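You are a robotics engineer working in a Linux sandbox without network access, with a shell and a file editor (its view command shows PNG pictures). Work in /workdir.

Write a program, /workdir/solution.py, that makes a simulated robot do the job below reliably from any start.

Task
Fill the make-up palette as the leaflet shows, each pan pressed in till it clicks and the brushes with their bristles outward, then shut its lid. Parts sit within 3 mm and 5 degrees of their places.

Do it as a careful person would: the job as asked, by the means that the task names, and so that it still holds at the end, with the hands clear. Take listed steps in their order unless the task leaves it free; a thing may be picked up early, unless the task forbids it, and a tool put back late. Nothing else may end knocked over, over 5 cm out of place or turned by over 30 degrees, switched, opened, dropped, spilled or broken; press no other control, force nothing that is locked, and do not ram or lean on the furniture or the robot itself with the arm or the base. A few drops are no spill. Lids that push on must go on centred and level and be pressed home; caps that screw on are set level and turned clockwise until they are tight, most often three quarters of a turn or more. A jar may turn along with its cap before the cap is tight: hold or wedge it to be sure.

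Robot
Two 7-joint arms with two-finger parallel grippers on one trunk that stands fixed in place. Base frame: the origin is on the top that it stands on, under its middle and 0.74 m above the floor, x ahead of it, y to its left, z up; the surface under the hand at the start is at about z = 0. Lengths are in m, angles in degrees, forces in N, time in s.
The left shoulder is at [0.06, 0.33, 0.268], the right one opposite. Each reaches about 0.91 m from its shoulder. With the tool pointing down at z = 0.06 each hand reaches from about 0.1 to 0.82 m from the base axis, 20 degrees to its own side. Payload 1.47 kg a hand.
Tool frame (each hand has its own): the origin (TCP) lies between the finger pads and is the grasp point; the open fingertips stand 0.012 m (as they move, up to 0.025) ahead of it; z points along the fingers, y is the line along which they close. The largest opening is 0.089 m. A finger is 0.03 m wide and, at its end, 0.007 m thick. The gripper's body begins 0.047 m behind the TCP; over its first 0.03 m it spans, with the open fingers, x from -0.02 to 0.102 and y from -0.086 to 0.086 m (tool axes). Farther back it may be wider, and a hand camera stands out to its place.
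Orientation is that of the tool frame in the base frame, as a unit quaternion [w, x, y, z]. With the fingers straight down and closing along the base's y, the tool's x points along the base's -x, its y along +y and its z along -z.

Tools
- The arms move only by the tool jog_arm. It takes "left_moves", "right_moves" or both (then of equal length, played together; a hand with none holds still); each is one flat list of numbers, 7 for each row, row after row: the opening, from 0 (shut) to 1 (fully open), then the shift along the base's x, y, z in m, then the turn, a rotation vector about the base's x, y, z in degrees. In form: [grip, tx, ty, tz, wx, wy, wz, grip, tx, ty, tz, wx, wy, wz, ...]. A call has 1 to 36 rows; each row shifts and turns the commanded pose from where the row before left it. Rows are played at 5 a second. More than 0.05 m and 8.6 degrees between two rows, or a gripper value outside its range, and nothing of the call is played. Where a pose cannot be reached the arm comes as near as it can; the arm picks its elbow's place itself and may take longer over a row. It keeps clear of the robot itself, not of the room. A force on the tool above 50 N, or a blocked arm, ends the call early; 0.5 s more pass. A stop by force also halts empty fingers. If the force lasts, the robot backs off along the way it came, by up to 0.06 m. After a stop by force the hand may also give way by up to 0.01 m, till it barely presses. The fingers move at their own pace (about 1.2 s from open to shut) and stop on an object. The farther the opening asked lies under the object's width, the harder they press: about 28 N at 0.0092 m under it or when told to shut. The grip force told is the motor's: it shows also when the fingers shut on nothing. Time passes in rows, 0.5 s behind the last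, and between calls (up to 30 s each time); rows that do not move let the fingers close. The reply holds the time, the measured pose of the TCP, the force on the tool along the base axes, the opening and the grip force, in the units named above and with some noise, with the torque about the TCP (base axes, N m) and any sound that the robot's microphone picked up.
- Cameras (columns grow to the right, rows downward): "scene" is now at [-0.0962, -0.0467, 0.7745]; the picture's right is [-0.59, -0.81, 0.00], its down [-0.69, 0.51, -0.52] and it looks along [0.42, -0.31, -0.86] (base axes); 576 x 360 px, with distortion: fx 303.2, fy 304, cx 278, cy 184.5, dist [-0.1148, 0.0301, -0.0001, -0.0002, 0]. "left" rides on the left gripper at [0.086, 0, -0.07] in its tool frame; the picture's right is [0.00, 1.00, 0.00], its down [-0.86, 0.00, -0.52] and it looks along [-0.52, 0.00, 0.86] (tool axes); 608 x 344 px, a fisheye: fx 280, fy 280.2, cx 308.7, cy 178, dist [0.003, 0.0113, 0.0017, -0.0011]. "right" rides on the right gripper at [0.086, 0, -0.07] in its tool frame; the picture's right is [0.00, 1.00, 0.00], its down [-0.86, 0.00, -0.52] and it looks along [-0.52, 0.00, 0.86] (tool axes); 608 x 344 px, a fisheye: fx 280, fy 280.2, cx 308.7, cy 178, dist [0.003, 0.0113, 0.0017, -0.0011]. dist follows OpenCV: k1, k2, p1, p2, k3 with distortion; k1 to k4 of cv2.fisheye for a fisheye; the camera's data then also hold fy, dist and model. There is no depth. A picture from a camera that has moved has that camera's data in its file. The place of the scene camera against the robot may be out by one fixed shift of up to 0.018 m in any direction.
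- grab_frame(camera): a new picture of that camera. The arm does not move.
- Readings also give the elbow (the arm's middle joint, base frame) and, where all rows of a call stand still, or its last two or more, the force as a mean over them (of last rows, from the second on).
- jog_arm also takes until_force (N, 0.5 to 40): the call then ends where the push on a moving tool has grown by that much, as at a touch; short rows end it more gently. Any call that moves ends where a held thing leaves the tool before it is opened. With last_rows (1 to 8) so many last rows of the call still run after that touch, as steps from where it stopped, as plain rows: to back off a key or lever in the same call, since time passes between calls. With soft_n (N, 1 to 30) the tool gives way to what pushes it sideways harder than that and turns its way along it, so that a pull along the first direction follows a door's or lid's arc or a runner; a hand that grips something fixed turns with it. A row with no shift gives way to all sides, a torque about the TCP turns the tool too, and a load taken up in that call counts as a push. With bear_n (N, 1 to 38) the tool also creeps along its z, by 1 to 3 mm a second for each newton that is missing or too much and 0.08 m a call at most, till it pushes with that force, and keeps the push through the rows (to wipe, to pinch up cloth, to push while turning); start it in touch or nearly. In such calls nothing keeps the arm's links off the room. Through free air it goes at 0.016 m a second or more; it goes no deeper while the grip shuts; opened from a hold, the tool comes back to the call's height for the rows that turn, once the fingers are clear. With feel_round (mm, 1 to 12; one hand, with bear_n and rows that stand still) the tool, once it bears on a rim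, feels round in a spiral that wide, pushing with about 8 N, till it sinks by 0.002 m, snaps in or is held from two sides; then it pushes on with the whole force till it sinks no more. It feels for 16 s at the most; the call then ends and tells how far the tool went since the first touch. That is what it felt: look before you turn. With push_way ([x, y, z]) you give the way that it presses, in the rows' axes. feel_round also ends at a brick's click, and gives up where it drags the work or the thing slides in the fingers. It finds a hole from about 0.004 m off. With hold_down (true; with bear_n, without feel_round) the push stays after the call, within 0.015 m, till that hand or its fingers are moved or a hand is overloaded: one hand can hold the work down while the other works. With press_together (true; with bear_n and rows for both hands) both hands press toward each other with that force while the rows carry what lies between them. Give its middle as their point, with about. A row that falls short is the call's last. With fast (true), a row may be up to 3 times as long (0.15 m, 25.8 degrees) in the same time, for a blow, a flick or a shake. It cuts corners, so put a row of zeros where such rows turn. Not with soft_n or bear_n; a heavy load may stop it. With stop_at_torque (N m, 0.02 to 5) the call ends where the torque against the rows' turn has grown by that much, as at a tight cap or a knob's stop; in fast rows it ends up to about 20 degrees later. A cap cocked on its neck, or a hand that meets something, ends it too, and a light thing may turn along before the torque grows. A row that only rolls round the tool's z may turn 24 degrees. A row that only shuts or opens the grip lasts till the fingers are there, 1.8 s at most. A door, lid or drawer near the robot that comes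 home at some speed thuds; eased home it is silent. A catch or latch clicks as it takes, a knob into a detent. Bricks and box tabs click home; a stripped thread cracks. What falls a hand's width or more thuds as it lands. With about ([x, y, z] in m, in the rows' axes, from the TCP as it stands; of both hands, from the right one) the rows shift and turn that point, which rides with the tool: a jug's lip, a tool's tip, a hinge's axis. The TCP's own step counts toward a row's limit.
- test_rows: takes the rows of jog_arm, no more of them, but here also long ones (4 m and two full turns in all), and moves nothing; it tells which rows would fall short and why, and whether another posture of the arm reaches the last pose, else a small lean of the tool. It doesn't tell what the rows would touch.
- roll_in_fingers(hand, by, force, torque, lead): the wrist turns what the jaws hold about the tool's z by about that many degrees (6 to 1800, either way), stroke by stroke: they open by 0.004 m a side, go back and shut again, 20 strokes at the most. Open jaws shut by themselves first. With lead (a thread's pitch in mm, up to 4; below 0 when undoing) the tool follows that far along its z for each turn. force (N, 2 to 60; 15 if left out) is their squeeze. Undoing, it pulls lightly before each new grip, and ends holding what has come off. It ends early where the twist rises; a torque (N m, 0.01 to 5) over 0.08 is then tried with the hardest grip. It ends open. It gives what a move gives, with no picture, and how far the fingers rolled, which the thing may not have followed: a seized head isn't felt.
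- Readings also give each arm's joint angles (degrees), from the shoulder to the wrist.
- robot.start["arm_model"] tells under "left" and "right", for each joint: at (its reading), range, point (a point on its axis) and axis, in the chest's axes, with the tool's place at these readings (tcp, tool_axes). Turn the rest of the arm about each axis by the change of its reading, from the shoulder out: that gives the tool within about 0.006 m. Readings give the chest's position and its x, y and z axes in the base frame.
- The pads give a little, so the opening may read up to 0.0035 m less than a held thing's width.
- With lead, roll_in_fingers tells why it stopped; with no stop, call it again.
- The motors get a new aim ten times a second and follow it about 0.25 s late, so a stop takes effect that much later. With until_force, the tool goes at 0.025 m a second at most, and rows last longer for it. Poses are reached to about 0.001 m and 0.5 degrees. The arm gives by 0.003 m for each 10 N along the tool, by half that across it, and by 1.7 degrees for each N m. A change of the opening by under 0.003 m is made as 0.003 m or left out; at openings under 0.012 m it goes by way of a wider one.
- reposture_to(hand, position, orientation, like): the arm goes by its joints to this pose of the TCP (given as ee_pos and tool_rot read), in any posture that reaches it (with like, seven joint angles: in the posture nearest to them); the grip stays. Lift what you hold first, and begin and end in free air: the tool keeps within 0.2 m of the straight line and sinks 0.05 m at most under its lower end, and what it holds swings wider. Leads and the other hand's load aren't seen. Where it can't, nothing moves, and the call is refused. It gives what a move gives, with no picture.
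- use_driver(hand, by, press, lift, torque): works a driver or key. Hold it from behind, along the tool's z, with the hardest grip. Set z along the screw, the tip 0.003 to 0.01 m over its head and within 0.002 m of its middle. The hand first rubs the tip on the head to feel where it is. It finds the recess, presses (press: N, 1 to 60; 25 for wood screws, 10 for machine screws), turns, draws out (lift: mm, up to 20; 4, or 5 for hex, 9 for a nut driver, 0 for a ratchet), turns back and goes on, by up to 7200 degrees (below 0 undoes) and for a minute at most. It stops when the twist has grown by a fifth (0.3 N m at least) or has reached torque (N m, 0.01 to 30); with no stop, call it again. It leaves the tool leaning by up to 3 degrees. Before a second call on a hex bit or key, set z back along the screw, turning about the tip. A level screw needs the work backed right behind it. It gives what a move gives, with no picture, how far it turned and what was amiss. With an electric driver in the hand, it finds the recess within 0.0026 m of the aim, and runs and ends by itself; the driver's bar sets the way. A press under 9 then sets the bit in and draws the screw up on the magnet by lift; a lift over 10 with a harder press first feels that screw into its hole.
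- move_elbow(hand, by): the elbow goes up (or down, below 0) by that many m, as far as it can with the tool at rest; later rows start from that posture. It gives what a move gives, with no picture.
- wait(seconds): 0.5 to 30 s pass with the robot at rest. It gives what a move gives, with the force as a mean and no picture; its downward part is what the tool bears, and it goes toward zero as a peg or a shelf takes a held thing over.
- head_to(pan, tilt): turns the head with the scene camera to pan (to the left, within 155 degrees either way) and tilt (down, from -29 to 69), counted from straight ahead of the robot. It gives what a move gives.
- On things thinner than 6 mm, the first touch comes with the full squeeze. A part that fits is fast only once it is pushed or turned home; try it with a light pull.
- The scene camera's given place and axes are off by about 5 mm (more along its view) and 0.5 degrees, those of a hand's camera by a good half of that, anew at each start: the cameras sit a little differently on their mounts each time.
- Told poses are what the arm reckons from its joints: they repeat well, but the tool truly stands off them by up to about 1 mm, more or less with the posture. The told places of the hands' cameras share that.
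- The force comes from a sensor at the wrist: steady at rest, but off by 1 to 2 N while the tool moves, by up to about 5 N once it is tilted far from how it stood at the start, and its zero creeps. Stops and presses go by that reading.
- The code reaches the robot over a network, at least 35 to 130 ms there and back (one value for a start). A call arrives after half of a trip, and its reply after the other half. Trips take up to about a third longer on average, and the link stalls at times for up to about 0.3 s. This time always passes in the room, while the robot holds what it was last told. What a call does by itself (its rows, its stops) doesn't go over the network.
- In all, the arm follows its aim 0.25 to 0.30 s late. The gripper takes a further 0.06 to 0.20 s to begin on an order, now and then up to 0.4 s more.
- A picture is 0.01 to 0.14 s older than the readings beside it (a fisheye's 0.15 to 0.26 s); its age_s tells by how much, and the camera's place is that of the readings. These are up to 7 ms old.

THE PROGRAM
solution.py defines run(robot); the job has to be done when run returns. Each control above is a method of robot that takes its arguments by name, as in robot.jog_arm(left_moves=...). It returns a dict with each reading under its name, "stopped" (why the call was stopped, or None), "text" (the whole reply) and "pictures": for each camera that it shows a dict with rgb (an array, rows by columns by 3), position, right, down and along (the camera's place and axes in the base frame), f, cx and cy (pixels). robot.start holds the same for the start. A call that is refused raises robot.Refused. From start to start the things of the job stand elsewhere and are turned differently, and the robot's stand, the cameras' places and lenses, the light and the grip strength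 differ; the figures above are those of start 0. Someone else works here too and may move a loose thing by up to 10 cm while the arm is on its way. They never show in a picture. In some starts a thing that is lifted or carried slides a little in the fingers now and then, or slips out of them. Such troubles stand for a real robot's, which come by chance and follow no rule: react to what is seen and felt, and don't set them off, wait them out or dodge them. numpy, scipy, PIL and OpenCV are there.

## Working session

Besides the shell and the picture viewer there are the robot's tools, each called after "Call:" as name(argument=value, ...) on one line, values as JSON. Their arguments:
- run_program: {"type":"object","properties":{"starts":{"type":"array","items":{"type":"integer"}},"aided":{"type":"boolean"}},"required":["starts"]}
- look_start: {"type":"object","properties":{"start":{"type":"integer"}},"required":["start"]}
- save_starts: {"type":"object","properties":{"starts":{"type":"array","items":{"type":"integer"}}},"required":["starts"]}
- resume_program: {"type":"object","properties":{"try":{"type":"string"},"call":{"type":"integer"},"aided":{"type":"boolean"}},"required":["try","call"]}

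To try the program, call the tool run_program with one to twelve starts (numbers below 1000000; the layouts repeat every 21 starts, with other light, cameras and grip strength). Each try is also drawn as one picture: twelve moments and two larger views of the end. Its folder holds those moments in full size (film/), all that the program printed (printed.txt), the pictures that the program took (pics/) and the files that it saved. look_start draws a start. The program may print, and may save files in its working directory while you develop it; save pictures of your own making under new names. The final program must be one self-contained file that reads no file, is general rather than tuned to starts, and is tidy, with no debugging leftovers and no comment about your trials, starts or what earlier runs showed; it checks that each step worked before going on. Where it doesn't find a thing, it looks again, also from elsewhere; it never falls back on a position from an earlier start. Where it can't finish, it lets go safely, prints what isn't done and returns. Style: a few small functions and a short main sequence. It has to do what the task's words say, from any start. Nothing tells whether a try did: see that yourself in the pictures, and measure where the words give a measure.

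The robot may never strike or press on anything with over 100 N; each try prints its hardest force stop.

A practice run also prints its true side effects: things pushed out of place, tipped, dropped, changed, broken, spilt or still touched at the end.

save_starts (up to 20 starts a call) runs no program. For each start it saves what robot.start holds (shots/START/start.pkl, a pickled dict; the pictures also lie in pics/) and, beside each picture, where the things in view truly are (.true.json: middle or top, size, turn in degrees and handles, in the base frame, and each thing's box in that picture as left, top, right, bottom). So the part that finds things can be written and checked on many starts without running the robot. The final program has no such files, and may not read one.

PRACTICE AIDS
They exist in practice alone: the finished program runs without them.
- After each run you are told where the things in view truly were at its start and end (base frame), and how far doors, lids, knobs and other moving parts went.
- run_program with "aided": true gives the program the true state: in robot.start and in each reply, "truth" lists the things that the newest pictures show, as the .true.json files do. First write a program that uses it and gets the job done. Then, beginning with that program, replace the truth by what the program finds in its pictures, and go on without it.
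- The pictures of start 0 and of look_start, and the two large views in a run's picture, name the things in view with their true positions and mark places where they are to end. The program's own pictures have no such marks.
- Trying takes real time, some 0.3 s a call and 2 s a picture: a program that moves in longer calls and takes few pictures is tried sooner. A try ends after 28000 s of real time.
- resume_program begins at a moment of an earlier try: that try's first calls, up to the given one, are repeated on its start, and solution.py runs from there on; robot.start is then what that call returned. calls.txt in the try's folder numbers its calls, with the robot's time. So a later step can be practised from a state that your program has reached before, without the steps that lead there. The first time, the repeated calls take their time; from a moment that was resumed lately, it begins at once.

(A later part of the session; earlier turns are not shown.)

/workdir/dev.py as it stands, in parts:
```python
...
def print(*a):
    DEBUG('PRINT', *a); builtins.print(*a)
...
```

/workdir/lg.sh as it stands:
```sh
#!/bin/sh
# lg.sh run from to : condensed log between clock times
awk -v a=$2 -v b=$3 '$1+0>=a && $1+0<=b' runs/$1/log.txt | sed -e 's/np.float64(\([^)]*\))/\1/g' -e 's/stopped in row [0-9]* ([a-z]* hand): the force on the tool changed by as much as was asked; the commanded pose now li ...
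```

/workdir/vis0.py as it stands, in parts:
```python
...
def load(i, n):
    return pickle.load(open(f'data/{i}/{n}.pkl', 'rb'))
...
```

```bash
cd /workdir && for s in 0 2 7; do echo == $s; grep -h "sight [a-z]* *[a-z]* \[" runs/020_start$s/log.txt | sed 's/  */ /g' | awk '{printf "%s; ", $0}' | cut -c1-2600; echo; done
```

```text
== 0
 94.5 sight champagne [ 0.3422 -0.4948 -0. ] err [ 0.2 0.2 -0. ] 0.5;  132.6 sight champagne [ 0.2804 -0.0612 -0. ] err [-0.6 0.8 -0. ] 0.5;  134.3 sight champagne [ 0.2808 -0.0613 -0. ] err [-0.2 0.7 -0. ] 0.4;  171.7 sight champagne [ 0.2805 -0.0606 -0. ] err [-0.5 0.4 -0. ] 0.5;  173.4 sight champagne [ 0.2806 -0.0605 -0. ] err [-0.4 0.5 -0. ] 0.8;  204.4 sight gilt [ 0.0383 -0.1358 -0. ] err [-2.7 0.2 -0. ] -0.1;  238.1 sight copper [ 0.1637 -0.3723 -0. ] err [ 2.7 1.7 -0. ] -0.3;  268.2 sight copper [ 0.1644 -0.3732 -0. ] err [ 3.4 0.8 -0. ] -0.7;  297.5 sight copper [ 0.1644 -0.3734 -0. ] err [ 3.4 0.6 -0. ] -0.3;  331.9 sight copper [ 0.1621 -0.3743 -0. ] err [ 1.1 -0.3 -0. ] -1.1;  371.9 sight copper [ 0.1646 -0.3729 -0. ] err [ 3.6 1.1 -0. ] -0.3;  393.8 sight cocoa [0.1681 0.063 0. ] err [ 0.1 -1. 0. ] -0.2;  432.8 sight cocoa [ 0.2802 -0.0607 0. ] err [ 0.2 -0.7 0. ] 1.1;  434.5 sight cocoa [ 0.2804 -0.0608 0. ] err [ 0.4 -0.8 0. ] 0.5;  454.4 sight plum [ 0.2847 0.0465 -0. ] err [ 1.7 -1.5 -0. ] -0.5;  476.5 sight petal [ 0.1423 -0.5968 0. ] err [1.3 0.2 0. ] 0.0;  501.6 sight frost [ 0.0494 -0.4525 -0. ] err [-0.6 -1.5 -0. ] 0.1; 

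== 2
 110.2 sight champagne [ 0.449 -0.4158 0. ] err [-2. 0.2 0. ] -0.3;  138.2 sight gilt [ 0.0126 0.1272 -0. ] err [-1.4 0.2 -0. ] 1.4;  176.8 sight gilt [ 0.2191 0.1535 -0. ] err [-0.9 1.5 -0. ] 0.4;  178.4 sight gilt [ 0.22 0.1529 -0. ] err [-0. 0.9 -0. ] 0.3;  217.1 sight copper [ 0.0844 -0.202 -0. ] err [ 2.4 -0. -0. ] 0.6;  253.8 sight cocoa [ 0.1266 0.2496 -0. ] err [ 0.6 -1.4 -0. ] -0.2;  279.7 sight cocoa [ 0.1262 0.2496 -0. ] err [ 0.2 -1.4 -0. ] -1.0;  303.4 sight cocoa [ 0.124 0.2492 -0. ] err [-2. -1.8 -0. ] -0.1;  329.2 sight cocoa [ 0.1263 0.2497 -0. ] err [ 0.3 -1.3 -0. ] 0.2;  355.3 sight cocoa [ 0.1249 0.2488 -0. ] err [-1.1 -2.2 -0. ] -0.8;  382.6 sight plum [0.1365 0.0944 0. ] err [-1.5 -1.6 0. ] -0.2;  416.7 sight petal [ 0.187 -0.3771 0. ] err [1. 1.9 0. ] -0.0;  443.0 sight frost [ 0.403 -0.23 -0. ] err [ 1. -0. -0.] 0.4;  478.4 sight slate [ 0.0633 -0.1087 -0. ] err [ 2.3 2.3 -0. ] -0.6;  511.7 sight slate [ 0.2214 0.1332 -0. ] err [ 1.4 0.2 -0. ] 1.1;  513.1 sight slate [ 0.2216 0.1334 -0. ] err [ 1.6 0.4 -0. ] -0.1;  552.5 sight slate [ 0.2215 0.1325 -0. ] err [ 1.5 0.5 -0. ] 0.3;  554.0 sight slate [ 0.2212 0.1319 -0. ] err [ 1.2 -0.1 -0. ] -0.3;  579.5 sight slate [ 0.2218 0.1309 -0. ] err [ 1.8 -0.1 -0. ] 0.9;  581.0 sight slate [ 0.2216 0.1307 -0. ] err [ 1.6 -0.3 -0. ] 0.8;  620.0 sight slate [ 0.2017 0.1126 -0. ] err [ 1.7 0.6 -0. ] -0.1;  625.3 sight slate [ 0.2013 0.1112 -0. ] err [ 1.3 -0.8 -0. ] -0.1;  649.5 sight slate [0.2017 0.1121 0. ] err [1.7 0.1 0. ] 1.5;  651.0 sight slate [ 0.2014 0.1127 -0. ] err [ 1.4 0.7 -0. ] 0.1;  676.2 sight slate [ 0.2009 0.1114 -0. ] err [ 0.9 -0.6 -0. ] -0.3;  677.6 sight slate [ 0.2007 0.112 -0. ] err [ 0.7 -0. -0. ] -0.9;  711.4 sight moss [ 0.2937 -0.4323 -0. ] err [ 0.7 0.7 -0. ] 1.1;  735.1 sight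 moss [ 0.2377 -0.3756 -0. ] err [ 3.7 1.4 -0. ] -0.5;  768.0 sight lagoon [ 0.3814 -0.3986 -0. ] err [-0.6 -0.6 -0. ] 0.2;  794.2 sight lagoon [ 0.2208 0.1113 -0. ] err [ 1.8 -0.7 -0. ] 0.4;  795.7 sight lagoon [ 0.2205 0.112 -0. ] err [ 1.5 -0. -0. ] 0.8;  828.8 sight navy [ 0.5078 0.0915 -0. ] err [-0.2 -1.5 -0. ] -0.6;  871.5 sight navy [0.2225 0.1118 0. ] err [ 1.5 -0.2 0. ] 0.3;  873.0 sight navy [0.2225 0.1115 0. ] err [ 1.5 -0.5 0. ] 0.1;  911.8 sight navy [ 0.2231 0.0922 -0. ] err [ 2.1 -0.8 -0. ] -0.3;  913.4 sight navy [ 0.2229 0.0924 -0. ] err [ 1.9 -0.6 -0. ] -0.3;  945.6 sight navy [ 0.2217 0.0911 -0. ] err [ 1.7 -0.9 -0. ] -0.2;  947.1 sight navy [ 0.2224 0.0909 -0. ] err [ 2.4 -1.1 -0. ] -1.1;  980.4 sight navy [0.2223 0.0919 0. ] err [ 2.3 -0.1 0. ] -0.3;  982.0 sight navy [ 

== 7
 108.6 sight champagne [ 0.1079 -0.1097 -0. ] err [ 0.9 -0.7 -0. ] -0.3;  124.9 sight champagne [ 0.0691 -0.157 0. ] err [ 1.1 -0. 0. ] -1.3;  147.1 sight gilt [ 0.1306 0.0306 -0. ] err [ 0.6 -0.4 -0. ] 0.1;  187.3 sight copper [ 0.4885 -0.3672 -0. ] err [ 0.5 -0.2 -0. ] 0.0;  223.4 sight cocoa [ 0.0223 0.0864 -0. ] err [ 0.3 0.4 -0. ] 1.0;  272.3 sight cocoa [0.2418 0.0754 0. ] err [ 0.8 -0.6 0. ] -0.7;  281.9 sight cocoa [0.2418 0.0763 0. ] err [ 0.8 -0.7 0. ] 0.2;  291.6 sight cocoa [0.2394 0.0747 0. ] err [-1.6 -3.3 0. ] -0.6;  300.4 sight plum [ 0.3773 0.0987 -0. ] err [-0.7 -0.3 -0. ] 0.1;  328.5 sight plum [ 0.2207 0.196 -0. ] err [ 0.7 -0. -0. ] -0.5;  329.9 sight plum [ 0.2204 0.1959 -0. ] err [ 0.4 -0.1 -0. ] -0.8;  345.6 sight plum [ 0.2209 0.197 -0. ] err [ 0.9 -0. -0. ] -0.1;  347.1 sight plum [ 0.2209 0.197 -0. ] err [ 0.9 0. -0. ] 0.0;  386.8 sight plum [ 0.4612 -0.3434 -0. ] err [ 1.2 -0.4 -0. ] -0.0;  388.0 sight plum [ 0.4605 -0.3431 -0. ] err [ 0.5 -0.1 -0.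 ] 0.1;  431.8 sight plum [ 0.4623 -0.3444 -0. ] err [ 0.3 -1.4 -0. ] -0.3;  433.2 sight plum [ 0.4627 -0.3436 -0. ] err [ 0.7 -0.6 -0. ] -0.7;  481.4 sight petal [ 0.1386 -0.175 0. ] err [ 0.6 -0. 0. ] 0.0;  503.2 sight frost [ 0.3014 -0.2673 -0. ] err [ 0.4 -0.3 -0. ] -0.1;  542.1 sight frost [ 0.1607 -0.1435 -0. ] err [ 0.7 -0.5 -0. ] -0.6;  543.5 sight frost [ 0.1608 -0.1431 -0. ] err [ 0.8 -0.1 -0. ] -0.6;  579.7 sight slate [ 0.1559 0.1283 -0. ] err [-1.1 -0.7 -0. ] 0.3;  619.0 sight moss [ 0.2565 -0.4074 -0. ] err [ 1.5 -0.4 -0. ] -0.5;  649.2 sight lagoon [ 0.3667 -0.2969 -0. ] err [ 0.7 0.1 -0. ] -1.1;  690.6 sight lagoon [ 0.3395 -0.2439 -0. ] err [-0.5 0.1 -0. ] 0.1;  692.0 sight lagoon [ 0.3398 -0.2444 -0. ] err [-0.2 -0.4 -0. ] 0.2;  730.1 sight lagoon [ 0.3006 -0.2427 -0. ] err [ 0.6 -0.7 -0. ] -0.2;  731.5 sight lagoon [ 0.3011 -0.2419 -0. ] err [ 1.1 0.1 -0. ] -0.4;  770.8 sight lagoon [ 0.3006 -0.244 -0. ] err [-0.4 -1. -0. ] 0.3;  773.0 sight lagoon [ 0.3007 -0.2433 -0. ] err [-0.3 -0.3 -0. ] -0.3;  799.6 sight navy [0.3049 0.1545 0. ] err [ 0.9 -0.5 0. ] 0.1;  839.7 sight navy [ 0.3407 -0.2427 -0. ] err [-0.3 0.3 -0. ] 0.7;  841.2 sight navy [ 0.3414 -0.2431 0. ] err [ 0.4 -0.1 0. ] 0.3;  880.7 sight navy [0.3008 0.1548 0. ] err [ 0.8 -1.2 0. ] -0.3;  882.2 sight navy [0.3002 0.1562 0. ] err [0.2 0.2 0. ] -0.2;  938.7 sight pink brush [0.3836 0.1872 0. ] err [-0.4 -0.8 0. ] -0.2;  951.7 sight pink brush [ 0.3835 0.1869 -0. ] err [ 0.5 -1.1 -0. ] 0.2;  982.8 sight pink brush [ 0.3194 0.1568 -0. ] err [ 0.4 -0.2 -0. ] 0.1;  987.7 sight pink brush [ 0.3198 0.1568 -0. 
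```

```bash
cd /workdir && grep -h -o "out of reach.\{0,330\}" runs/020_start*/log.txt | cut -c1-330 | sort | uniq -c | sort -rn | head -8; echo; grep -h "  jog\|  hop" runs/020_start*/log.txt | grep -o "{'[a-zA-Z].*" | grep -v "step\|until_force'" | sed 's/[0-9.]\+/N/g' | cut -c1-150 | sort | uniq -c | sort -rn | head -20
```

```text
      3 out of reach, approached as far as the arm can': "row 4 (row 4: the arm would meet the robot's body; short by 0.004 m and 0.0 degrees)"}
      2 out of reach, approached as far as the arm can': "row 4 (row 4: the arm would meet the robot's body; short by 0.005 m and 0.0 degrees)"}
      1 out of reach, approached as far as the arm can': "row 4 (row 4: the arm would meet the robot's body; short by 0.02 m and 0.0 degrees)"}
      1 out of reach, approached as far as the arm can': "row 4 (row 4: the arm would meet the robot's body; short by 0.017 m and 0.0 degrees)"}
      1 out of reach, approached as far as the arm can': "row 4 (row 4: the arm would meet the robot's body; short by 0.016 m and 0.0 degrees)"}
      1 out of reach, approached as far as the arm can': "row 4 (row 4: the arm would meet the robot's body; short by 0.015 m and 0.0 degrees)"}
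      1 out of reach, approached as far as the arm can': "row 4 (row 4: the arm would meet the robot's body; short by 0.014 m and 0.0 degrees)"}

      4 {'the right forearm leant on something, up to N N': ''}
      1 {'stopped': 'stopped in row N (right hand): the held thing left the tool; the commanded pose is now the measured one', 'stopped in row N (right hand)'
      1 {'stopped': 'stopped (right hand): the arm was blocked (forearm on something outside); the commanded pose is now the measured one', 'the right forearm
```

```bash
cd /workdir && ./lg.sh 020_start0 495 545 220 | head -40; echo; ./lg.sh 020_start2 94 112 220; echo;  ./lg.sh 020_start2 245 262 260
```

```text
 496.0 jog right 0 0.038 {} p [0.337, -0.3499, 0.1125] off F [0.4, 0.1, 0.5] w 0.0384 
 498.3 hop right [7, -53, -25, 11, 42, -9, -96] [ 0.433 -0.487 0.333] dev 7 T 2.3 True w 0.0384 
 500.0 hop right [16, -77, -46, 7, 86, -62, -93] [ 0.217 -0.611 0.201] dev 4 T 1.7 True w 0.0384 
 501.6 hop right [6, -84, -69, 17, 127, -88, -83] [ 0.046 -0.465 0.107] dev 3 T 1.6 True w 0.0384 
 501.6 look 56 sight right
 501.6 sight frost [ 0.0494 -0.4525 -0. ] err [-0.6 -1.5 -0. ] 0.1
 505.7 jog right 5 None {uf: 6} p [0.0501, -0.4511, 0.0329] off [ 0.2 -0. -0.9] F [0.4, -0.3, 0.7] w 0.0384 
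 506.9 jog right 0 0 {} p [0.0501, -0.4512, 0.033] off F [0.5, -0.1, 0.8] w 0.03 
 508.3 jog right 4 None {} p [0.0449, -0.4662, 0.1068] off [-0.2 -0.4 0.1] F [0.4, 0.0, 0.5] w 0.03 
 510.2 hop right [17, -58, -45, 6, 105, -36, -86] [ 0.262 -0.511 0.12 ] dev 1 T 1.9 True w 0.03 
 510.2 hop right [33, -42, -21, 13, 47, 10, -61] [ 0.438 -0.233 0.239] dev 58 T 0.0 False w 0.03 
 510.2 hop right [32, -41, -20, 13, 48, 11, -61] [ 0.437 -0.232 0.236] dev 58 T 0.0 False w 0.03 
 510.2 hop right [32, -41, -20, 13, 48, 11, -61] [ 0.437 -0.232 0.236] dev 58 T 0.0 False w 0.03 
 510.2 PRINT the right arm found no way
 510.2 hop right [26, -28, -17, 25, 56, 11, -36] [ 0.499 -0.261 0.257] dev 50 T 0.0 False w 0.03 
 510.2 hop right [26, -28, -17, 25, 56, 11, -36] [ 0.499 -0.261 0.257] dev 50 T 0.0 False w 0.03 
 510.2 hop right [26, -28, -17, 25, 56, 11, -36] [ 0.499 -0.261 0.257] dev 50 T 0.0 False w 0.03 
 510.2 PRINT the right arm found no way
 510.2 hop right [17, -33, -10, 20, 65, 7, -16] [ 0.479 -0.312 0.25 ] dev 70 T 0.0 False w 0.03 
 510.2 hop right [17, -33, -10, 20, 65, 7, -16] [ 0.479 -0.312 0.25 ] dev 70 T 0.0 False w 0.03 
 510.2 hop right [17, -33, -10, 20, 65, 7, -16] [ 0.479 -0.312 0.25 ] dev 70 T 0.0 False w 0.03 
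 510.2 PRINT the right arm found no way
 510.2 hop right [44, -28, -35, 25, 56, 11, -36] [ 0.493 -0.242 0.229] dev 50 T 0.0 False w 0.03 
 510.2 hop right [44, -28, -35, 25, 56, 11, -36] [ 0.493 -0.242 0.229] dev 50 T 0.0 False w 0.03 
 510.2 hop right [44, -28, -35, 25, 56, 11, -36] [ 0.493 -0.242 0.229] dev 50 T 0.0 False w 0.03 
 510.2 PRINT the right arm found no way
 510.2 hop right [41, -32, -26, 21, 44, 8, -67] [ 0.475 -0.213 0.242] dev 61 T 0.0 False w 0.03 
 510.2 hop right [41, -32, -26, 21, 44, 8, -67] [ 0.475 -0.213 0.242] dev 61 T 0.0 False w 0.03 
 510.2 hop right [41, -32, -26, 21, 44, 8, -67] [ 0.475 -0.213 0.242] dev 61 T 0.0 False w 0.03 
 510.2 PRINT the right arm found no way
 510.2 hop right [27, -32, -11, 21, 46, 7, -68] [ 0.481 -0.233 0.262] dev 60 T 0.0 False w 0.03 
 510.2 hop right [27, -32, -11, 21, 46, 7, -68] [ 0.481 -0.233 0.262] dev 60 T 0.0 False w 0.03 
 510.2 hop right [27, -32, -11, 21, 46, 7, -68] [ 0.481 -0.233 0.262] dev 60 T 0.0 False w 0.03 
 510.2 PRINT the right arm found no way
 510.2 hop right [50, -34, -43, 19, 58, 5, -11] [ 0.472 -0.265 0.199] dev 75 T 0.0 False w 0.03 
 510.2 hop right [50, -34, -43, 19, 58, 5, -11] [ 0.472 -0.265 0.199] dev 75 T 0.0 False w 0.03 
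 510.2 hop right [50, -34, -43, 19, 58, 5, -11] [ 0.472 -0.265 0.199] dev 75 T 0.0 False w 0.03 
 510.2 PRINT the right arm found no way
 510.2 hop right [9, -38, -12, 19, 72, -4, -52] [ 0.466 -0.426 0.284] dev 33 T 0.0 False w 0.03 
 510.2 hop right [9, -38, -12, 19, 72, -4, -52] [ 0.466 -0.426 0.284] dev 33 T 0.0 False w 0.03 

 94.2 hop right [14, -39, 36, 30, 24, 65, -147] [ 0.238 -0.084 0.193] dev 1 T 3.2 True w 0.0889 
 94.2 look 20 aim right
 94.2 survey wall -0.488 palette err [ 0.5 -0.3 0. ] 0.1 parts 14 {'petal': 'err [ 2.2 0.2 -0. ] -0.0', 'plum': 'err [ 0.3 -1.5 0. ] -0.7', 'pink brush': 'err [ 1.9 -0.7 -0. ] -0.1', 'poppy': 'err [ 1.6 -0.9 0. ] 0.0', '
 94.2 plan champagne [('right', 180, 0, 2.7), ('right', 0, 0, 0.5)] True
 99.8 jog right 0 0.038 {} p [0.2385, -0.0846, 0.1934] off F [-0.1, 0.3, 0.0] w 0.0374 
 103.8 hop right [30, -12, -5, 34, 45, 85, -41] [ 0.21 -0.071 0.196] dev 0 T 4.0 True w 0.0374 
 107.3 hop right [80, 23, -73, 37, 34, 78, 97] [ 0.28 -0.25 0.057] dev 1 T 3.5 True w 0.0374 
 110.2 hop right [76, 48, -94, 44, 56, 63, 161] [ 0.454 -0.416 0.105] dev 0 T 2.9 True w 0.0374 
 110.2 look 21 sight right
 110.2 sight champagne [ 0.449 -0.4158 0. ] err [-2. 0.2 0. ] -0.3

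 248.3 hop left [-40, 33, -31, 71, 14, 104, -58] [0.189 0.059 0.105] dev 0 T 4.4 True w 0.0381 
 252.2 hop left [38, 46, -90, 45, 30, 104, 98] [0.219 0.203 0.131] dev 0 T 3.9 True w 0.0381 
 253.8 hop left [59, 49, -95, 28, 30, 89, 139] [0.165 0.224 0.092] dev 1 T 1.6 True w 0.0381 
 253.8 look 33 sight left
 253.8 sight cocoa [ 0.1266 0.2496 -0. ] err [ 0.6 -1.4 -0. ] -0.2
 257.0 jog left 5 None {uf: 6} p [0.134, 0.245, 0.0526] off [ 2. -1.2 18.1] F [0.3, -0.6, 0.6] w 0.0381 {'left hand out of reach, approached as far as the arm can': "row 4 (row 4: the arm would meet the robot's body; short by 0.004 m and 0.0 degrees)"}
 258.7 jog left 0 0 {} p [0.1341, 0.2449, 0.0527] off F [0.0, -0.4, 0.6] w 0.0 
 260.3 jog left 0 0.038 {} p [0.1341, 0.2449, 0.0526] off F [0.1, -0.4, 0.8] w 0.0381 
 260.3 PRINT the fingers did not get hold of cocoa
 261.5 jog left 3 None {} p [0.1679, 0.223, 0.092] off [ 0. -0.6 0.1] F [-0.6, -0.6, 0.8] w 0.0381 
```

```bash
cd /workdir && grep -n "510\.\|508\." runs/020_start0/calls.txt | head -8 | cut -c1-400; grep -i "refus" runs/020_start*/calls.txt | cut -c1-300 | sed 's/^[^ ]* *//' | sed 's/[0-9.]\+/N/g' | sort | uniq -c | sort -rn | head; grep -h "leant\|blocked" runs/020_start*/log.txt | cut -c1-330
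```

```text
300:300 508.3 s jog_arm
301:301 510.2 s reposture_to
 784.0   hop right [67, -8, -26, 23, 20, 70, 22] [ 0.13  -0.157  0.082] dev 73 T 2.4 stopped (right hand): the arm was blocked (forearm on something outside); the commanded pose is now the measured one w 0.0301 {'stopped': 'stopped (right hand): the arm was blocked (forearm on something outside); the commanded pose is now the me
 784.0 PRINT stopped (right hand): the arm was blocked (forearm on something outside); the commanded pose is now the measured one
 312.2   hop right [28, -21, 3, 57, 8, 91, -153] [ 0.31  -0.136  0.31 ] dev 1 T 2.8 True w 0.03 {'the right forearm leant on something, up to 19 N': ''}
 312.2   hop right [46, -24, 5, 55, -8, 89, 138] [ 0.281 -0.11   0.31 ] dev 290 T 0.0 False w 0.03 {'the right forearm leant on something, up to 19 N': ''}
 312.2   hop right [46, -24, 5, 55, -8, 89, 138] [ 0.281 -0.11   0.31 ] dev 290 T 0.0 False w 0.03 {'the right forearm leant on something, up to 19 N': ''}
 312.2   hop right [46, -24, 5, 55, -8, 89, 138] [ 0.281 -0.11   0.31 ] dev 290 T 0.0 False w 0.03 {'the right forearm leant on something, up to 19 N': ''}
```

```bash
cd /workdir && for s in 2 7; do echo == $s; grep -h " touch \| press \| held \|in_hand\|PRINT" runs/020_start$s/log.txt | sed -e 's/np.float64(\([^)]*\))/\1/g' -e 's/stopped in row.*/FSTOP/' -e 's/  */ /g' | awk '/ held /{printf "\n%s %s %s|", $1,$3,$4; next} /in_hand/{$1="";$2="";printf "%s|", $0; next} /PRINT/{printf "\n%s", $0; next} {$1=""; printf "%s|", $0}' | cut -c1-200 | head -48; done
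```

```text
== 2

 19.8 PRINT the right arm found no way
126.1 champagne [|  err [ 6.2 -47.3 -48.2] 0.1| touch [ 0.2 -0.3 -1.7] [0.0, -0.1, -0.6] None None| press [ 1. 0.4 -8.5] [-2.8, -4.6, 15.6] None None|
146.4 gilt [|  err [ 0.1 -1.9 -3.5] -0.1| touch [0.1 0.2 5.2] [-0.1, -0.1, -0.2] None FSTOP| press [0.3 0.8 3.9] [-0.2, 0.5, -0.1] None FSTOP|
153.7 gilt [|  err [ 0.4 -3.9 -4.1] -0.1| touch [0.2 0.1 5.6] [-0.2, -0.2, 0.2] None FSTOP| press [1.2 1.3 4.6] [0.0, 0.1, -0.6] None FSTOP|
161.0 gilt [|  err [ 0.6 -2. -3.1] -0.1| touch [0.4 0.2 4.2] [-0.2, 0.0, 0.5] None FSTOP| press [1. 0.7 1.2] [0.1, -0.3, -0.4] None FSTOP|
 168.6 PRINT gilt does not go into its well
186.7 gilt [|  err [ 6.7 -63. -64.3] -0.4| touch [0.3 0.8 4.8] [0.2, 0.1, 0.0] None FSTOP| press [0.2 1.5 4.3] [-0.5, 0.2, -0.2] None FSTOP|
194.2 gilt [|  err [ 2.8 -35.4 -35.6] 0.1| touch [-0.3 0.6 4.5] [-0.1, 0.2, 0.2] None FSTOP| press [ 2. 2.2 -0.6] [-1.5, -3.2, 18.2] None None|
235.1 copper [-0.5|  err [-0.2 -0.3 -2.8] 0.1| touch [ 0.4 -0.8 1.6] [0.4, 0.0, 1.8] None FSTOP| press [ 0.8 -0.8 0.2] [-0.7, 0.3, 1.7] snap FSTOP|
 260.3 PRINT the fingers did not get hold of cocoa
 285.8 PRINT the fingers did not get hold of cocoa
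 310.2 PRINT the fingers did not get hold of cocoa
 336.2 PRINT the fingers did not get hold of cocoa
 361.8 PRINT the fingers did not get hold of cocoa
392.3 plum [|  err [-0. 0.2 -1.8] 0.3| touch [-0.1 -0.2 0.2] [-0.9, -0.6, 1.0] None FSTOP| press [0.8 0.6 0.2] [-0.4, -0.4, 2.9] None FSTOP|
426.4 petal [|  err [ 0.1 1.4 -0.4] 0.0| touch [-0.4 0. 1.3] [0.0, -0.4, 0.6] None FSTOP| press [ 0.6 -2.5 -0.4] [-2.1, 5.1, 19.5] snap None|
454.1 frost [|  err [-0.3 -7.5 -8.5] -0.1| touch [ 0. -0.2 4.8] [0.1, -0.4, 0.4] None FSTOP| press [ 0.5 -0.3 3.5] [0.1, -0.3, 0.0] None FSTOP|
461.0 frost [|  err [-0.1 -3.7 -5. ] -0.2| touch [-0.2 0.3 2.9] [0.1, -0.7, -0.1] None FSTOP| press [ 0.3 -0.9 2.1] [0.6, -0.8, -0.3] None FSTOP|
468.1 frost [|  err [-0.3 -1.3 -2.1] -0.2| touch [ 0.5 -0.2 1. ] [-0.1, -0.3, 0.7] None FSTOP| press [ 1.2 -0.8 0. ] [0.1, -0.7, 1.0] None FSTOP|
488.4 slate [|  err [ 1.7 11.9 -12.9] 0.3| touch [0.3 0.3 4.5] [0.0, -0.6, 0.2] None FSTOP| press [ 0.9 -0.1 4.2] [0.2, -0.8, 0.1] None FSTOP|
 501.8 PRINT the palette was not where it had been
522.0 slate [|  err [ 1.1 11.5 -12.7] 0.4| touch [ 0.3 -0.3 5. ] [-0.2, -0.1, 0.3] None FSTOP| press [ 0.9 -0.4 4.7] [-0.5, -0.7, 0.2] None FSTOP|
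529.9 slate [|  err [ 1.4 11.8 -12.3] 0.4| touch [0.6 0.1 4.9] [-0.2, -0.1, 0.9] None FSTOP| press [ 0.8 -0.8 4.7] [0.1, -0.5, 0.4] None FSTOP|
 543.1 PRINT the palette was not where it had been
 570.3 PRINT the palette was not where it had been
589.4 slate [|  err [ 1.6 5.9 -5.1] -0.4| touch [-0.1 0.1 4.5] [0.1, -0.4, -0.2] None FSTOP| press [-0.2 -1.2 3.8] [0.3, -0.4, -0.5] None FSTOP|
596.7 slate [|  err [ 1.6 4.2 -4.4] 0.3| touch [ 0.6 -0.7 3.1] [0.1, -0.9, 0.0] None FSTOP| press [ 0.3 -0.8 1. ] [0.7, -0.4, -0.1] None FSTOP|
 610.5 PRINT the palette was not where it had been
 621.5 PRINT slate is not where it was
 639.7 PRINT the palette was not where it had been
 666.8 PRINT the palette was not where it had been
685.7 slate [|  err [ 1. 8.9 -10.2] -0.1| touch [ 0.2 -0.1 4.5] [0.1, -0.5, -0.3] None FSTOP| press [ 0.2 -1. 4.1] [0.5, -0.7, 0.0] None FSTOP|
693.0 slate [|  err [ 1.6 5.4 -6.4] -0.2| touch [-0.1 0. 4.3] [0.0, -0.6, -0.1] None FSTOP| press [ 0.4 -1.1 2.8] [0.6, -0.5, -0.5] None FSTOP|
700.4 slate [-6.|  err [ 1.8 -4.8 6.1] -0.3| touch [ 1.1 -0.1 4.1] [0.3, -0.3, 0.2] None FSTOP| press [ 1.6 -1.4 0. ] [-0.3, -0.4, 0.2] None FSTOP|
 718.4 PRINT the fingers did not get hold of moss
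743.7 moss [|  err [ 1.4 -40.2 -26.6] -0.7| touch [ 0.7 -0. 16.5] [-0.5, -0.1, 0.8] None FSTOP| press [ 1.5 -1. 15.8] [-0.6, 0.1, -0.8] None FSTOP|
749.7 moss [-1.3|  err [-0.5 4.8 1.5] -0.5| touch [-0.9 0.5 4.3] [-0.3, -0.4, -0.5] None FSTOP| press [0.6 1.5 0.1] [-0.8, 0.3, 3.5] None FSTOP|
 784.0 PRINT stopped (right hand): the arm was blocked (forearm on something outside); the commanded pose is now the measured one
804.3 lagoon [|  err [ 1.8 -0.4 -0.7] 0.1| touch [-0.5 0.3 6.2] [-0.4, -0.7, -1.0] None FSTOP| press [0.4 1.4 5.9] [0.0, 0.0, -1.0] None FSTOP|
811.3 lagoon [|  err [ 0.9 0.4 -1.5] -0.2| touch [-0.2 -0.2 4.3] [-0.2, 0.0, 0.3] None FSTOP| press [0.4 0.9 2.7] [0.5, 0.6, 0.2] snap FSTOP|
839.9 navy [|  err [ 1. 8.6 -9.7] 0.3| touch [0.4 0.5 4.9] [0.0, -0.4, 0.5] None FSTOP| press [ 1.3 -3.4 4.8] [0.0, -0.5, 0.3] None FSTOP|
847.5 navy [|  err [ 0.8 7.7 -9. ] -0.2| touch [ 0.8 -0.4 4.7] [0.1, -0.6, 0.3] None FSTOP| press [ 1.6 -2.9 4.4] [-0.1, -0.6, -0.5] None FSTOP|
855.1 navy [|  err [ 1.5 4. -4.4] -0.2| touch [-0.2 0.1 4.4] [-0.1, -0.7, 0.3] None FSTOP| press [ 0.5 -0.5 3.7] [0.1, -0.4, 1.0] None FSTOP|
 862.9 PRINT navy does not go into its well
882.0 navy [|  err [ 1.3 6.7 -6.6] 0.4| touch [-0.7 0.4 4.8] [0.0, -0.6, 0.1] None FSTOP| press [ 0.3 -0.7 4.5] [-0.4, -0.3, 1.0] None FSTOP|
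889.2 navy [|  err [ 1.2 8.5 -9.3] -0.5| touch [ 0.8 -0.1 8.7] [0.2, -0.7, 0.2] None FSTOP| press [ 0.4 -0.6 8.3] [0.4, -0.3, 1.2] None FSTOP|
 902.5 PRINT the palette was not where it had been
== 7

 115.9 PRINT the fingers did not get hold of champagne
134.8 champagne [|  err [ 0.2 -2.3 -2.8] -0.5| touch [-1.2 0. 1.5] [-0.5, 0.2, 1.5] None FSTOP| press [-0.5 0.3 0.1] [-0.7, 0.7, -1.0] snap FSTOP|
157.3 gilt [|  err [ 0.6 -6.8 -6.3] 0.2| touch [-0.4 0.3 5.6] [-0.4, 0.1, 0.4] None FSTOP| press [ 0.5 -0.5 2.4] [-0.4, 0.1, -0.1] None FSTOP|
164.6 gilt [0.5|  err [ 0. -0.5 1.6] 0.1| touch [ 0.3 -0.9 0.5] [-0.9, -0.1, 4.1] None None| press [ 2.1 -2.9 0.7] [-1.0, 0.9, 3.5] None FSTOP|
198.5 copper [|  err [ 0.6 -6. -6.3] 0.2| touch [ 0.6 -0.2 13.6] [-0.5, -0.2, -0.1] None FSTOP| press [1.1 1. 6.9] [-2.9, -5.0, 16.5] None None|
204.9 copper [|  err [ 1.1 -8. -9. ] -0.3| touch [ 0.7 0. 14.8] [-0.3, -0.5, 1.8] None FSTOP| press [ 1.5 0.6 12.4] [-0.3, -0.8, 2.4] None FSTOP|
211.3 copper [|  err [ 1.1 -1.7 0. ] -0.5| touch [0.2 0.2 2.9] [-0.9, -0.9, 2.4] None FSTOP| press [0.4 0. 1.3] [-0.4, -0.8, -0.8] snap FSTOP|
232.5 cocoa [|  err [ 0.7 -1.7 -1.9] 0.3| touch [ 0.1 -0.1 4.3] [-0.6, -0.3, 0.5] None FSTOP| press [0.6 1.2 4. ] [-0.5, 0.2, 0.9] None FSTOP|
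239.6 cocoa [|  err [ 1. -4.8 -4.2] -0.3| touch [-1.3 -0.3 4. ] [-0.6, 0.2, 0.4] None FSTOP| press [-0.2 1.4 3. ] [0.4, 0.8, 1.5] None FSTOP|
246.8 cocoa [|  err [ 1.3 -18.1 -12.5] -0.3| touch [-0.4 -0.4 3.9] [-0.8, -0.2, 0.7] None FSTOP| press [-0.1 0. 3.8] [-0.5, 1.0, 0.8] None FSTOP|
 254.0 PRINT cocoa does not go into its well
 263.4 PRINT cocoa is not where it was
 267.9 PRINT cocoa is not where it was
 276.6 PRINT the fingers met something on their way to cocoa
 286.2 PRINT the fingers met something on their way to cocoa
 295.9 PRINT the fingers met something on their way to cocoa
 312.2 PRINT the right arm found no way
 315.5 PRINT the palette was not where it had been
 336.7 PRINT the right arm found no way
357.4 plum [|  err [ 0.8 -3.4 -4. ] 0.4| touch [ 0.4 -0.8 4.9] [-0.1, 0.0, 0.3] None FSTOP| press [3.3 1.8 3.4] [-0.5, -0.4, 1.6] None FSTOP|
364.2 plum [|  err [ 0.9 -3.5 -4.3] 0.5| touch [-0. -0.3 4.8] [0.1, 0.2, 0.0] None FSTOP| press [2.7 1.6 3.7] [-0.2, 0.0, 0.2] None FSTOP|
370.9 plum [|  err [ 0.6 -4.6 -3.6] -0.4| touch [0.2 0.4 3.4] [0.1, 0.2, 1.0] None FSTOP| press [1.6 0.9 2.8] [0.7, -0.6, 0.8] None FSTOP|
 378.0 PRINT plum does not go into its well
397.1 plum [|  err [ 0.9 -7.3 -7.8] 0.4| touch [-0.1 -0.5 5.7] [-0.5, -0.2, 1.1] None FSTOP| press [0.8 0.4 5.1] [-0.2, -0.1, 0.4] None FSTOP|
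404.1 plum [|  err [ 0.9 -3.1 -2.8] 0.2| touch [ 0.7 -0.1 5. ] [-0.2, -0.3, 0.7] None FSTOP| press [1.3 0.1 3.8] [0.0, 0.1, 0.8] None FSTOP|
412.3 plum [|  err [ 0.9 -3.5 -3.8] -0.2| touch [ 0.4 -0.2 3.9] [-0.3, -0.2, 0.9] None FSTOP| press [ 0.7 -0.2 2.8] [-0.1, 0.0, 0.7] None FSTOP|
 419.5 PRINT plum does not go into its well
444.6 plum [|  err [ 0.4 -3. -3.2] 0.5| touch [-0.6 0.1 6.4] [0.1, 0.2, 0.7] None FSTOP| press [0.2 0.2 5.9] [0.2, -0.1, 0.3] None FSTOP|
451.4 plum [|  err [ 1.3 -3.8 -3.4] -0.4| touch [-0.3 -0.4 5.2] [0.0, 0.0, 0.7] None FSTOP| press [0.8 0. 4.7] [0.0, 0.1, 0.2] None FSTOP|
458.4 plum [|  err [ 0.8 -0.4 1. ] 0.2| touch [0.1 0.6 2.2] [-0.8, -0.7, 3.4] None FSTOP| press [ 0.2 -0.1 -0.3] [-0.2, -0.4, -1.2] snap FSTOP|
490.3 petal [|  err [0.3 0.2 0.5] -0.0| touch [ 0.1 -0.6 5.1] [0.1, 0.0, 0.6] None FSTOP| press [ 1.2 -2.8 3.9] [-0.2, 0.4, -1.2] snap FSTOP|
512.3 frost [|  err [ 0.5 -4. -3.1] 0.4| touch [-0.1 -0.2 5.1] [0.6, 0.1, 0.5] None FSTOP| press [ 0.3 -1.3 3.8] [0.1, 0.0, 0.1] None FSTOP|
519.2 frost [|  err [ 0.7 -2.3 -2.1] -0.3| touch [ 0.2 -0.3 3.5] [0.2, 0.0, 0.5] None FSTOP| press [ 0.9 -1.2 3.2] [0.4, -0.3, 0.5] None FSTOP|
526.4 frost [|  err [-0.3 -2.7 -1.4] -0.4| touch [0.7 0.1 3.3] [0.1, 0.0, -0.1] None FSTOP| press [ 0.6 -0.2 3.3] [0.5, 0.3, 1.0] None FSTOP|
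 533.4 PRINT frost does not go into its well
552.6 frost [|  err [ 1.3 -5.6 -5. ] 0.1| touch [-0.3 -0.6 4.7] [0.0, 0.1, 0.6] None FSTOP| press [ 0.4 -0.6 3.1] [0.1, 0.1, 0.1] None FSTOP|
560.7 frost [|  err [ 0.2 -1.8 -1. ] 0.1| touch [ 0.2 -0.3 2.4] [-0.3, 0.3, 0.2] None FSTOP| press [ 0.6 -0.9 0.9] [0.0, -0.1, 0.0] None FSTOP|
589.3 slate [|  err [ 0.4 -6.9 -7.2] 0.1| touch [0.5 0.8 5.6] [0.1, 0.3, 0.7] None FSTOP| press [0.6 1.5 4.9] [-0.2, 0.1, 0.5] None FSTOP|
596.6 slate [|  err [ 1.3 -4.1 -3.3] 0.2| touch [-0.3 0.3 4.6] [-0.2, 0.3, 1.2] None FSTOP| press [0.5 1.5 3.9] [0.2, 0.3, 0.7] None FSTOP|
604.0 slate [|  err [ 0.6 -1.7 -0.6] 0.2| touch [0.6 0.6 1.3] [-0.5, 0.0, 1.7] None FSTOP| press [0.5 0.6 0.8] [0.2, 0.9, 2.8] None FSTOP|
628.1 moss [-0.3|  err [-0. 1.2 -2. ] -0.1| touch [-0.1 0.2 1.2] [-0.2, 0.4, 1.2] None FSTOP| press [-0.1 0.1 0. ] [-0.5, 0.2, 1.0] snap FSTOP|
660.2 lagoon [|  err [ 0.8 -14. -13.8] 0.3| touch [-0.6 -0.5 11.1] [0.1, 0.2, 1.0] None FSTOP| press [ 0.3 -1. 10.4] [0.0, -0.3, 0.9] None FSTOP|
666.9 lagoon [|  err [ 1. -3.7 -2.8] 0.2| touch [ 0.4 -0.1 5.2] [-0.1, 0.6, 1.5] None FSTOP| press [ 0.8 -1.2 4.6] [1.6, 0.0, 2.0] None FSTOP|
674.3 lagoon [|  err [ 0.1 -3.1 -1.8] 0.3| touch [0.3 0. 3.5] [-0.1, 0.3, 1.0] None FSTOP| press [ 0.3 -0.5 2.9] [0.0, 0.1, 0.9] None FSTOP|
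 681.8 PRINT lagoon does not go into its well
700.8 lagoon [|  err [ 0.7 -7. -6.4] 0.1| touch [ 0.2 -0.5 11.8] [0.2, 0.3, 0.8] None FSTOP| press [ 0.2 -1.3 2. ] [0.3, -2.3, 1.7] None None|
707.3 lagoon [|  err [ 1.7 -32.4 -26.8] -0.6| touch [ 0.3 -0.7 11.5] [0.0, 0.3, 0.7] None FSTOP| press [ 0.5 -1.5 9.3] [0.1, 0.3, 1.2] None FSTOP|
```

```bash
cd /workdir && ./lg.sh 020_start2 768 790 230; echo; ./lg.sh 020_start7 300 313 230 | head -12; python3 - <<'EOF'
import pickle,glob
from lib import *
for s in (0,2,7):
    print('==',s); last=None
    for f in sorted(glob.glob(f'runs/020_start{s}/p*insert*.pkl')):
        p,r,T,w=pickle.load(open(f,'rb')); h=f[:-4].split('_')[-1]
        q=r[h+'_tool_rot']; R=Rotation.from_quat([*q[1:],q[0]]).as_matrix(); P=np.array(r[h+'_ee_pos'])
        for t in T:
            if 'centre' in t and t['centre'][2]>.05 and np.linalg.norm(t['centre']-P)<.05:
                print(f.split('/')[-1][:4], t['name'].split()[0], np.round((t['centre']-P)@R*1e3,1), 'lean %.0f'%np.degrees(np.arcsin(R[2,0])), np.round(t['size'],3)[2], t.get('tilt',''), end=' | ' if last==t['name'] else '\n'); last=t['name']
EOF
```

```text
 768.0 hop right [107, 29, -117, 27, 36, 48, 136] [ 0.385 -0.399 0.105] dev 3 T 1.0 True w 0.0381 
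 768.0 look 97 sight right
 768.0 sight lagoon [ 0.3814 -0.3986 -0. ] err [-0.6 -0.6 -0. ] 0.2
 772.1 jog right 5 None {uf: 6} p [0.3807, -0.3984, 0.0303] off [-0.7 0.2 -0.2] F [-0.8, 0.7, -0.5] w 0.0381 
 773.3 jog right 0 0 {} p [0.3807, -0.3985, 0.0304] off F [-0.7, 0.6, -0.5] w 0.0301 
 775.6 jog right 4 None {} p [0.3807, -0.3987, 0.1052] off [-0.7 -0.1 -0.3] F [-0.7, 0.2, -0.8] w 0.0301 
 779.4 hop right [104, 28, -107, 33, 35, 50, 139] [ 0.413 -0.355 0.104] dev 3 T 3.8 True w 0.0301 
 781.6 hop right [100, 9, -81, 30, 15, 81, 90] [ 0.187 -0.252 0.082] dev 2 T 2.2 True w 0.0301 
 784.0 hop right [67, -8, -26, 23, 20, 70, 22] [ 0.13 -0.157 0.082] dev 73 T 2.4 stopped (right hand): the arm was blocked (forearm on something outside); the commanded pose is now the measured one w 0.0301 {'stopped': 'stopped (r
 784.0 PRINT stopped (right hand): the arm was blocked (forearm on something outside); the commanded pose is now the measured one
 786.9 hop right [73, 10, -3, 53, 1, 43, 100] [0.22 0.112 0.105] dev 0 T 2.9 True w 0.0301 
 789.1 jog right 4 None {} p [0.2205, 0.1128, 0.047] off [0.5 0.8 1.5] F [-0.7, -0.2, -0.6] w 0.0301 

 300.4 hop right [54, 20, 0, 68, 0, 48, -93] [0.378 0.098 0.105] dev 3 T 3.1 True w 0.0381 
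 300.4 look 45 sight right
 300.4 sight plum [ 0.3773 0.0987 -0. ] err [-0.7 -0.3 -0. ] 0.1
 304.8 jog right 5 None {uf: 6} p [0.3771, 0.0986, 0.03] off [-0.2 -0.1 -0.5] F [-0.1, -0.1, 0.6] w 0.0381 
 306.1 jog right 0 0 {} p [0.3775, 0.0984, 0.0302] off F [-0.4, -0.3, 0.6] w 0.03 
 307.6 jog right 4 None {} p [0.3768, 0.0988, 0.1057] off [-0.5 0.1 0.2] F [-0.3, -0.2, 0.0] w 0.03 
 309.4 hop right [33, -22, -4, 21, -2, 43, -62] [ 0.325 -0.178 0.113] dev 0 T 1.8 True w 0.03 
 309.4 look 46 insert right
 312.2 hop right [28, -21, 3, 57, 8, 91, -153] [ 0.31 -0.136 0.31 ] dev 1 T 2.8 True w 0.03 {'the right forearm leant on something, up to 19 N': ''}
 312.2 look 47 aim right
 312.2 hop right [46, -24, 5, 55, -8, 89, 138] [ 0.281 -0.11 0.31 ] dev 290 T 0.0 False w 0.03 {'the right forearm leant on something, up to 19 N': ''}
 312.2 hop right [46, -24, 5, 55, -8, 89, 138] [ 0.281 -0.11 0.31 ] dev 290 T 0.0 False w 0.03 {'the right forearm leant on something, up to 19 N': ''}
== 0
p022 champagne [-1.8 -0.5 24.6] lean 0 0.012 1
p023 champagne [-1.3 -0.3 24.3] lean 0 0.012 0 | p024 champagne [-0.8 -0.6 23.6] lean 0 0.012 0 | p027 champagne [-0.1 -0.  25. ] lean 0 0.012 0 | p028 champagne [-0.1 -0.  23.9] lean 0 0.012 1 | p029 champagne [-0.6 -0.5 23.2] lean 0 0.012 1 | p032 champagne [-0.5 -0.1 24.1] lean 0 0.012 0 | p034 gilt [-2.1  0.  24.1] lean 0 0.012 0
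p035 gilt [-1.5 -0.1 22.2] lean -1 0.012 2 | p046 cocoa [ 1.   0.3 25.1] lean 0 0.012 0
p047 cocoa [ 1.1 -0.1 24.4] lean 0 0.012 0 | p048 cocoa [ 0.2  0.5 24.9] lean 0 0.012 1 | p051 cocoa [ 0.1  0.3 24.7] lean -0 0.012 0 | p053 plum [-14.8  -0.1  24.9] lean 45 0.012 0
p055 petal [-0.8 -0.4 23.6] lean -0 0.012 0
== 2
p022 champagne [-1.7 -0.5 24.7] lean 0 0.012 1
p024 gilt [ 0.1 -0.7 25.5] lean -0 0.012 0
p025 gilt [-0.4  0.3 25. ] lean -0 0.012 0 | p026 gilt [-0.4 -0.4 24.7] lean -0 0.012 3 | p029 gilt [-0.5 -0.3 25.1] lean 0 0.012 0 | p030 gilt [-0.5  0.4 23.3] lean 0 0.012 2 | p032 copper [-15.2  -0.1  25.4] lean 45 0.012 0
p044 plum [-1.  -0.4 23.2] lean 0 0.012 0
p046 petal [ 6.2 -0.3 25.7] lean -15 0.012 0
p048 frost [ 0.2  0.4 24.3] lean -0 0.012 1
p049 frost [ 0.1  0.2 22.8] lean -0 0.012 3 | p050 frost [ 0.   0.7 22.4] lean -1 0.012 6 | p052 slate [-2.4  0.3 24.3] lean -0 0.012 0
p053 slate [-2.8  0.3 23.8] lean -0 0.012 0 | p058 slate [ 0.1 -0.3 24.8] lean 0 0.012 0 | p059 slate [ 0.7  0.1 24.2] lean -0 0.012 1 | p060 slate [ 0.3 -0.1 24.9] lean -1 0.012 1 | p065 slate [ 1.  -0.  24.4] lean -0 0.012 0 | p070 slate [ 0.2 -0.5 24.8] lean 0 0.012 0 | p071 slate [ 0.  -0.2 23.4] lean -0 0.012 2 | p072 slate [-0.5 -0.1 22.2] lean -0 0.012 7 | p079 slate [-0.1  0.5 24.2] lean 0 0.012 0 | p084 slate [ 0.3 -0.  25.4] lean -0 0.012 0 | p089 slate [ 0.7 -0.2 24.1] lean -0 0.012 0 | p090 slate [ 1.2 -0.2 24. ] lean -0 0.012 1 | p091 slate [ 1.3  0.2 22.5] lean -1 0.012 6 | p095 moss [ 5.2  0.3 27.1] lean -15 0.012 0
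p096 moss [ 5.3  0.6 27.2] lean -15 0.012 4 | p100 lagoon [-1.1  0.5 27.8] lean -0 0.012 0
p101 lagoon [-0.7 -0.4 27.7] lean -0 0.012 0 | p103 navy [ 1.  -0.3 24.9] lean 0 0.012 0
p104 navy [ 0.6 -0.4 24.4] lean -0 0.012 0 | p105 navy [ 1.1 -0.  24.3] lean -0 0.012 1 | p108 navy [-0.9 -0.2 25.2] lean 0 0.012 1 | p109 navy [-0.6 -0.3 28.1] lean 0 0.012 1 | p110 navy [-0.4 -0.5 27.4] lean 0 0.012 1 | p115 navy [ 0.  -0.2 24.5] lean 0 0.012 0 | p116 navy [-0.2 -0.5 23.9] lean 0 0.012 0 | p121 navy [ 0.1 -0.2 24.4] lean 0 0.012 0 | p122 navy [-0.2  0.  23.8] lean -0 0.012 0 | p127 navy [ 0.6  0.2 24.4] lean -0 0.012 0 | p132 navy [-0.1 -0.  24. ] lean 0 0.012 0 | p133 navy [ 0.2 -0.5 23.9] lean -0 0.012 1 | p134 navy [ 0.  -0.3 23.5] lean -1 0.012 1 | p139 navy [-0.5  0.3 25. ] lean 0 0.012 0 | p144 navy [-0.3 -0.7 28.6] lean 0 0.012 0 | p145 navy [ 0.  -0.1 27.9] lean 0 0.012 0 | p146 navy [ 0.1 -0.3 28.2] lean 0 0.012 0 | p151 poppy [-1.2 -0.7 24. ] lean 0 0.012 0
p152 poppy [-0.8 -0.1 22.3] lean -1 0.012 8 | p153 poppy [-0.3 -0.6 22.6] lean -1 0.012 10 | p156 poppy [-3.2 -0.3 27.9] lean 0 0.012 0 | p158 pink [-1.7 -0.2 25.3] lean 0 0.01 0
p160 white [ 0.6 -0.2 26.8] lean -0 0.01 0
p161 white [-0.1 -0.5 26.1] lean -0 0.01 1 | p162 white [ 0.6 -0.  26.5] lean -0 0.01 1 | p165 white [-1.9  0.5 26.1] lean -0 0.01 0 | p166 white [-1.5  0.2 25.6] lean 1 0.01 1 | p167 white [-1.9  0.2 26. ] lean 1 0.01 1 | p170 white [-0.7  0.7 27.1] lean 0 0.01 0 | p171 white [-1.4  0.3 26.1] lean 1 0.01 0 | p172 white [-0.9 -0.1 25.8] lean 2 0.01 0 | == 7
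p024 champagne [-9.7  0.3 27. ] lean 15 0.012 0
p026 gilt [-0.2 -0.2 24.5] lean 0 0.012 0
p027 gilt [-0.1  0.6 23.6] lean 0 0.012 6 | p029 copper [ 0.5  0.3 27.1] lean 0 0.012 0
p030 copper [ 0.1 -0.2 26.8] lean -0 0.012 0 | p031 copper [ 1.  -0.2 25.5] lean -1 0.012 4 | p033 cocoa [ 9.  -0.  26.5] lean -15 0.012 0
p034 cocoa [ 8.1 -0.3 26.3] lean -15 0.012 1 | p035 cocoa [ 7.8  0.2 25.1] lean -15 0.012 4 | p046 plum [ 0.8 -0.1 24.7] lean -0 0.012 0
p053 plum [ 1.2 -0.4 25. ] lean 0 0.012 0 | p054 plum [ 0.9 -0.2 24.8] lean 0 0.012 0 | p055 plum [ 1.3  0.4 23.4] lean -0 0.012 3 | p058 plum [ 0.5 -0.1 25.5] lean -0 0.012 0 | p059 plum [ 1.1  0.2 24.5] lean -0 0.012 1 | p060 plum [ 0.7 -0.  24.4] lean -1 0.012 3 | p063 plum [ 0.2 -0.3 24.4] lean -0 0.012 0 | p064 plum [ 0.  -0.4 25.1] lean -0 0.012 2 | p065 plum [ 0.2 -0.  24.9] lean -1 0.012 5 | p067 petal [-0.8  0.4 24.1] lean 0 0.012 0
p069 frost [ 0.1 -0.1 25.6] lean -0 0.012 0
p070 frost [-0.4 -0.1 24.3] lean -0 0.012 3 | p071 frost [ 0.3  0.9 23.8] lean -1 0.012 4 | p074 frost [-0.7 -0.6 24.1] lean -0 0.012 0 | p075 frost [-0.5  0.1 23.2] lean -0 0.012 5 | p077 slate [-0.1  0.2 25.2] lean 0 0.012 0
p078 slate [ 0.1 -0.4 24.4] lean 0 0.012 2 | p079 slate [-0.4  0.1 24.4] lean 0 0.012 4 | p081 moss [-7.4  0.3 27. ] lean 15 0.012 0
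p083 lagoon [-0.9  0.3 25. ] lean 0 0.012 0
p084 lagoon [-1.2  0.1 23.2] lean 0 0.012 3 | p085 lagoon [-1.4  0.6 23.7] lean 0 0.012 3 | p088 lagoon [ 0.9  0.2 25.4] lean 0 0.012 0 | p089 lagoon [ 0.8 -0.1 22.2] lean 0 0.012 9 | p090 lagoon [ 1.4  0.3 20.6] lean 1 0.012 7 | p093 lagoon [-0.6  0.1 25.6] lean 0 0.012 0 | p094 lagoon [-1.2  0.3 23.7] lean 0 0.012 4 | p095 lagoon [-0.5  0.2 23. ] lean 0 0.012 9 | p098 lagoon [ 0.2 -0.  24.4] lean -0 0.012 0 | p099 lagoon [-0.7  0.5 23. ] lean -0 0.012 5 | p101 navy [ 0.5  0.8 24.5] lean -0 0.012 0
p102 navy [-0.1 -0.2 24.4] lean -0 0.012 2 | p103 navy [-0.1  0.4 23.8] lean 0 0.012 3 | p106 navy [ 0.  -0.3 24.6] lean 0 0.012 0 | p107 navy [-0.2  0.5 24.3] lean 0 0.012 3 | p108 navy [ 0.2  0.2 23.6] lean 0 0.012 7 | p111 navy [-0.1 -0.  25.3] lean 0 0.012 0 | p112 navy [-0.2  0.6 23.7] lean 0 0.012 3 | p116 pink [ 0.9  0.8 25.2] lean 0 0.01 0
p121 pink [-0.9 -0.7 26.3] lean -0 0.01 0 | p122 pink [-0.5  0.2 24.8] lean -0 0.01 3 | p124 white [ 0.3  0.5 26.1] lean -0 0.01 0
p125 white [-1.   0.4 25.2] lean -0 0.01 1 | p126 white [-0.2  0.5 26.2] lean 0 0.01 1 | p129 white [-0.   0.9 26.9] lean -0 0.01 0 | p130 white [-0.7 -0.3 26.5] lean 0 0.01 1 | p131 white [ 0.   0.  26.2] lean -0 0.01 2 | p134 white [-0.2 -0.2 26. ] lean -0 0.01 0 | p135 white [ 0.3  0.7 25.3] lean 0 0.01 1 | p136 white [-0.2  0.6 25.6] lean 0 0.01 1 | p139 white [-1.6  0.3 27. ] lean 0 0.01 0 | p140 white [-2.   0.7 26.7] lean 1 0.01 1 | p141 white [-2.2  0.4 26.1] lean 1 0.01 1 | p144 white [-0.1  0.9 24.7] lean -0 0.01 0 | p145 white [ 0.3 -0.  25.6] lean 0 0.01 1 | 
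```

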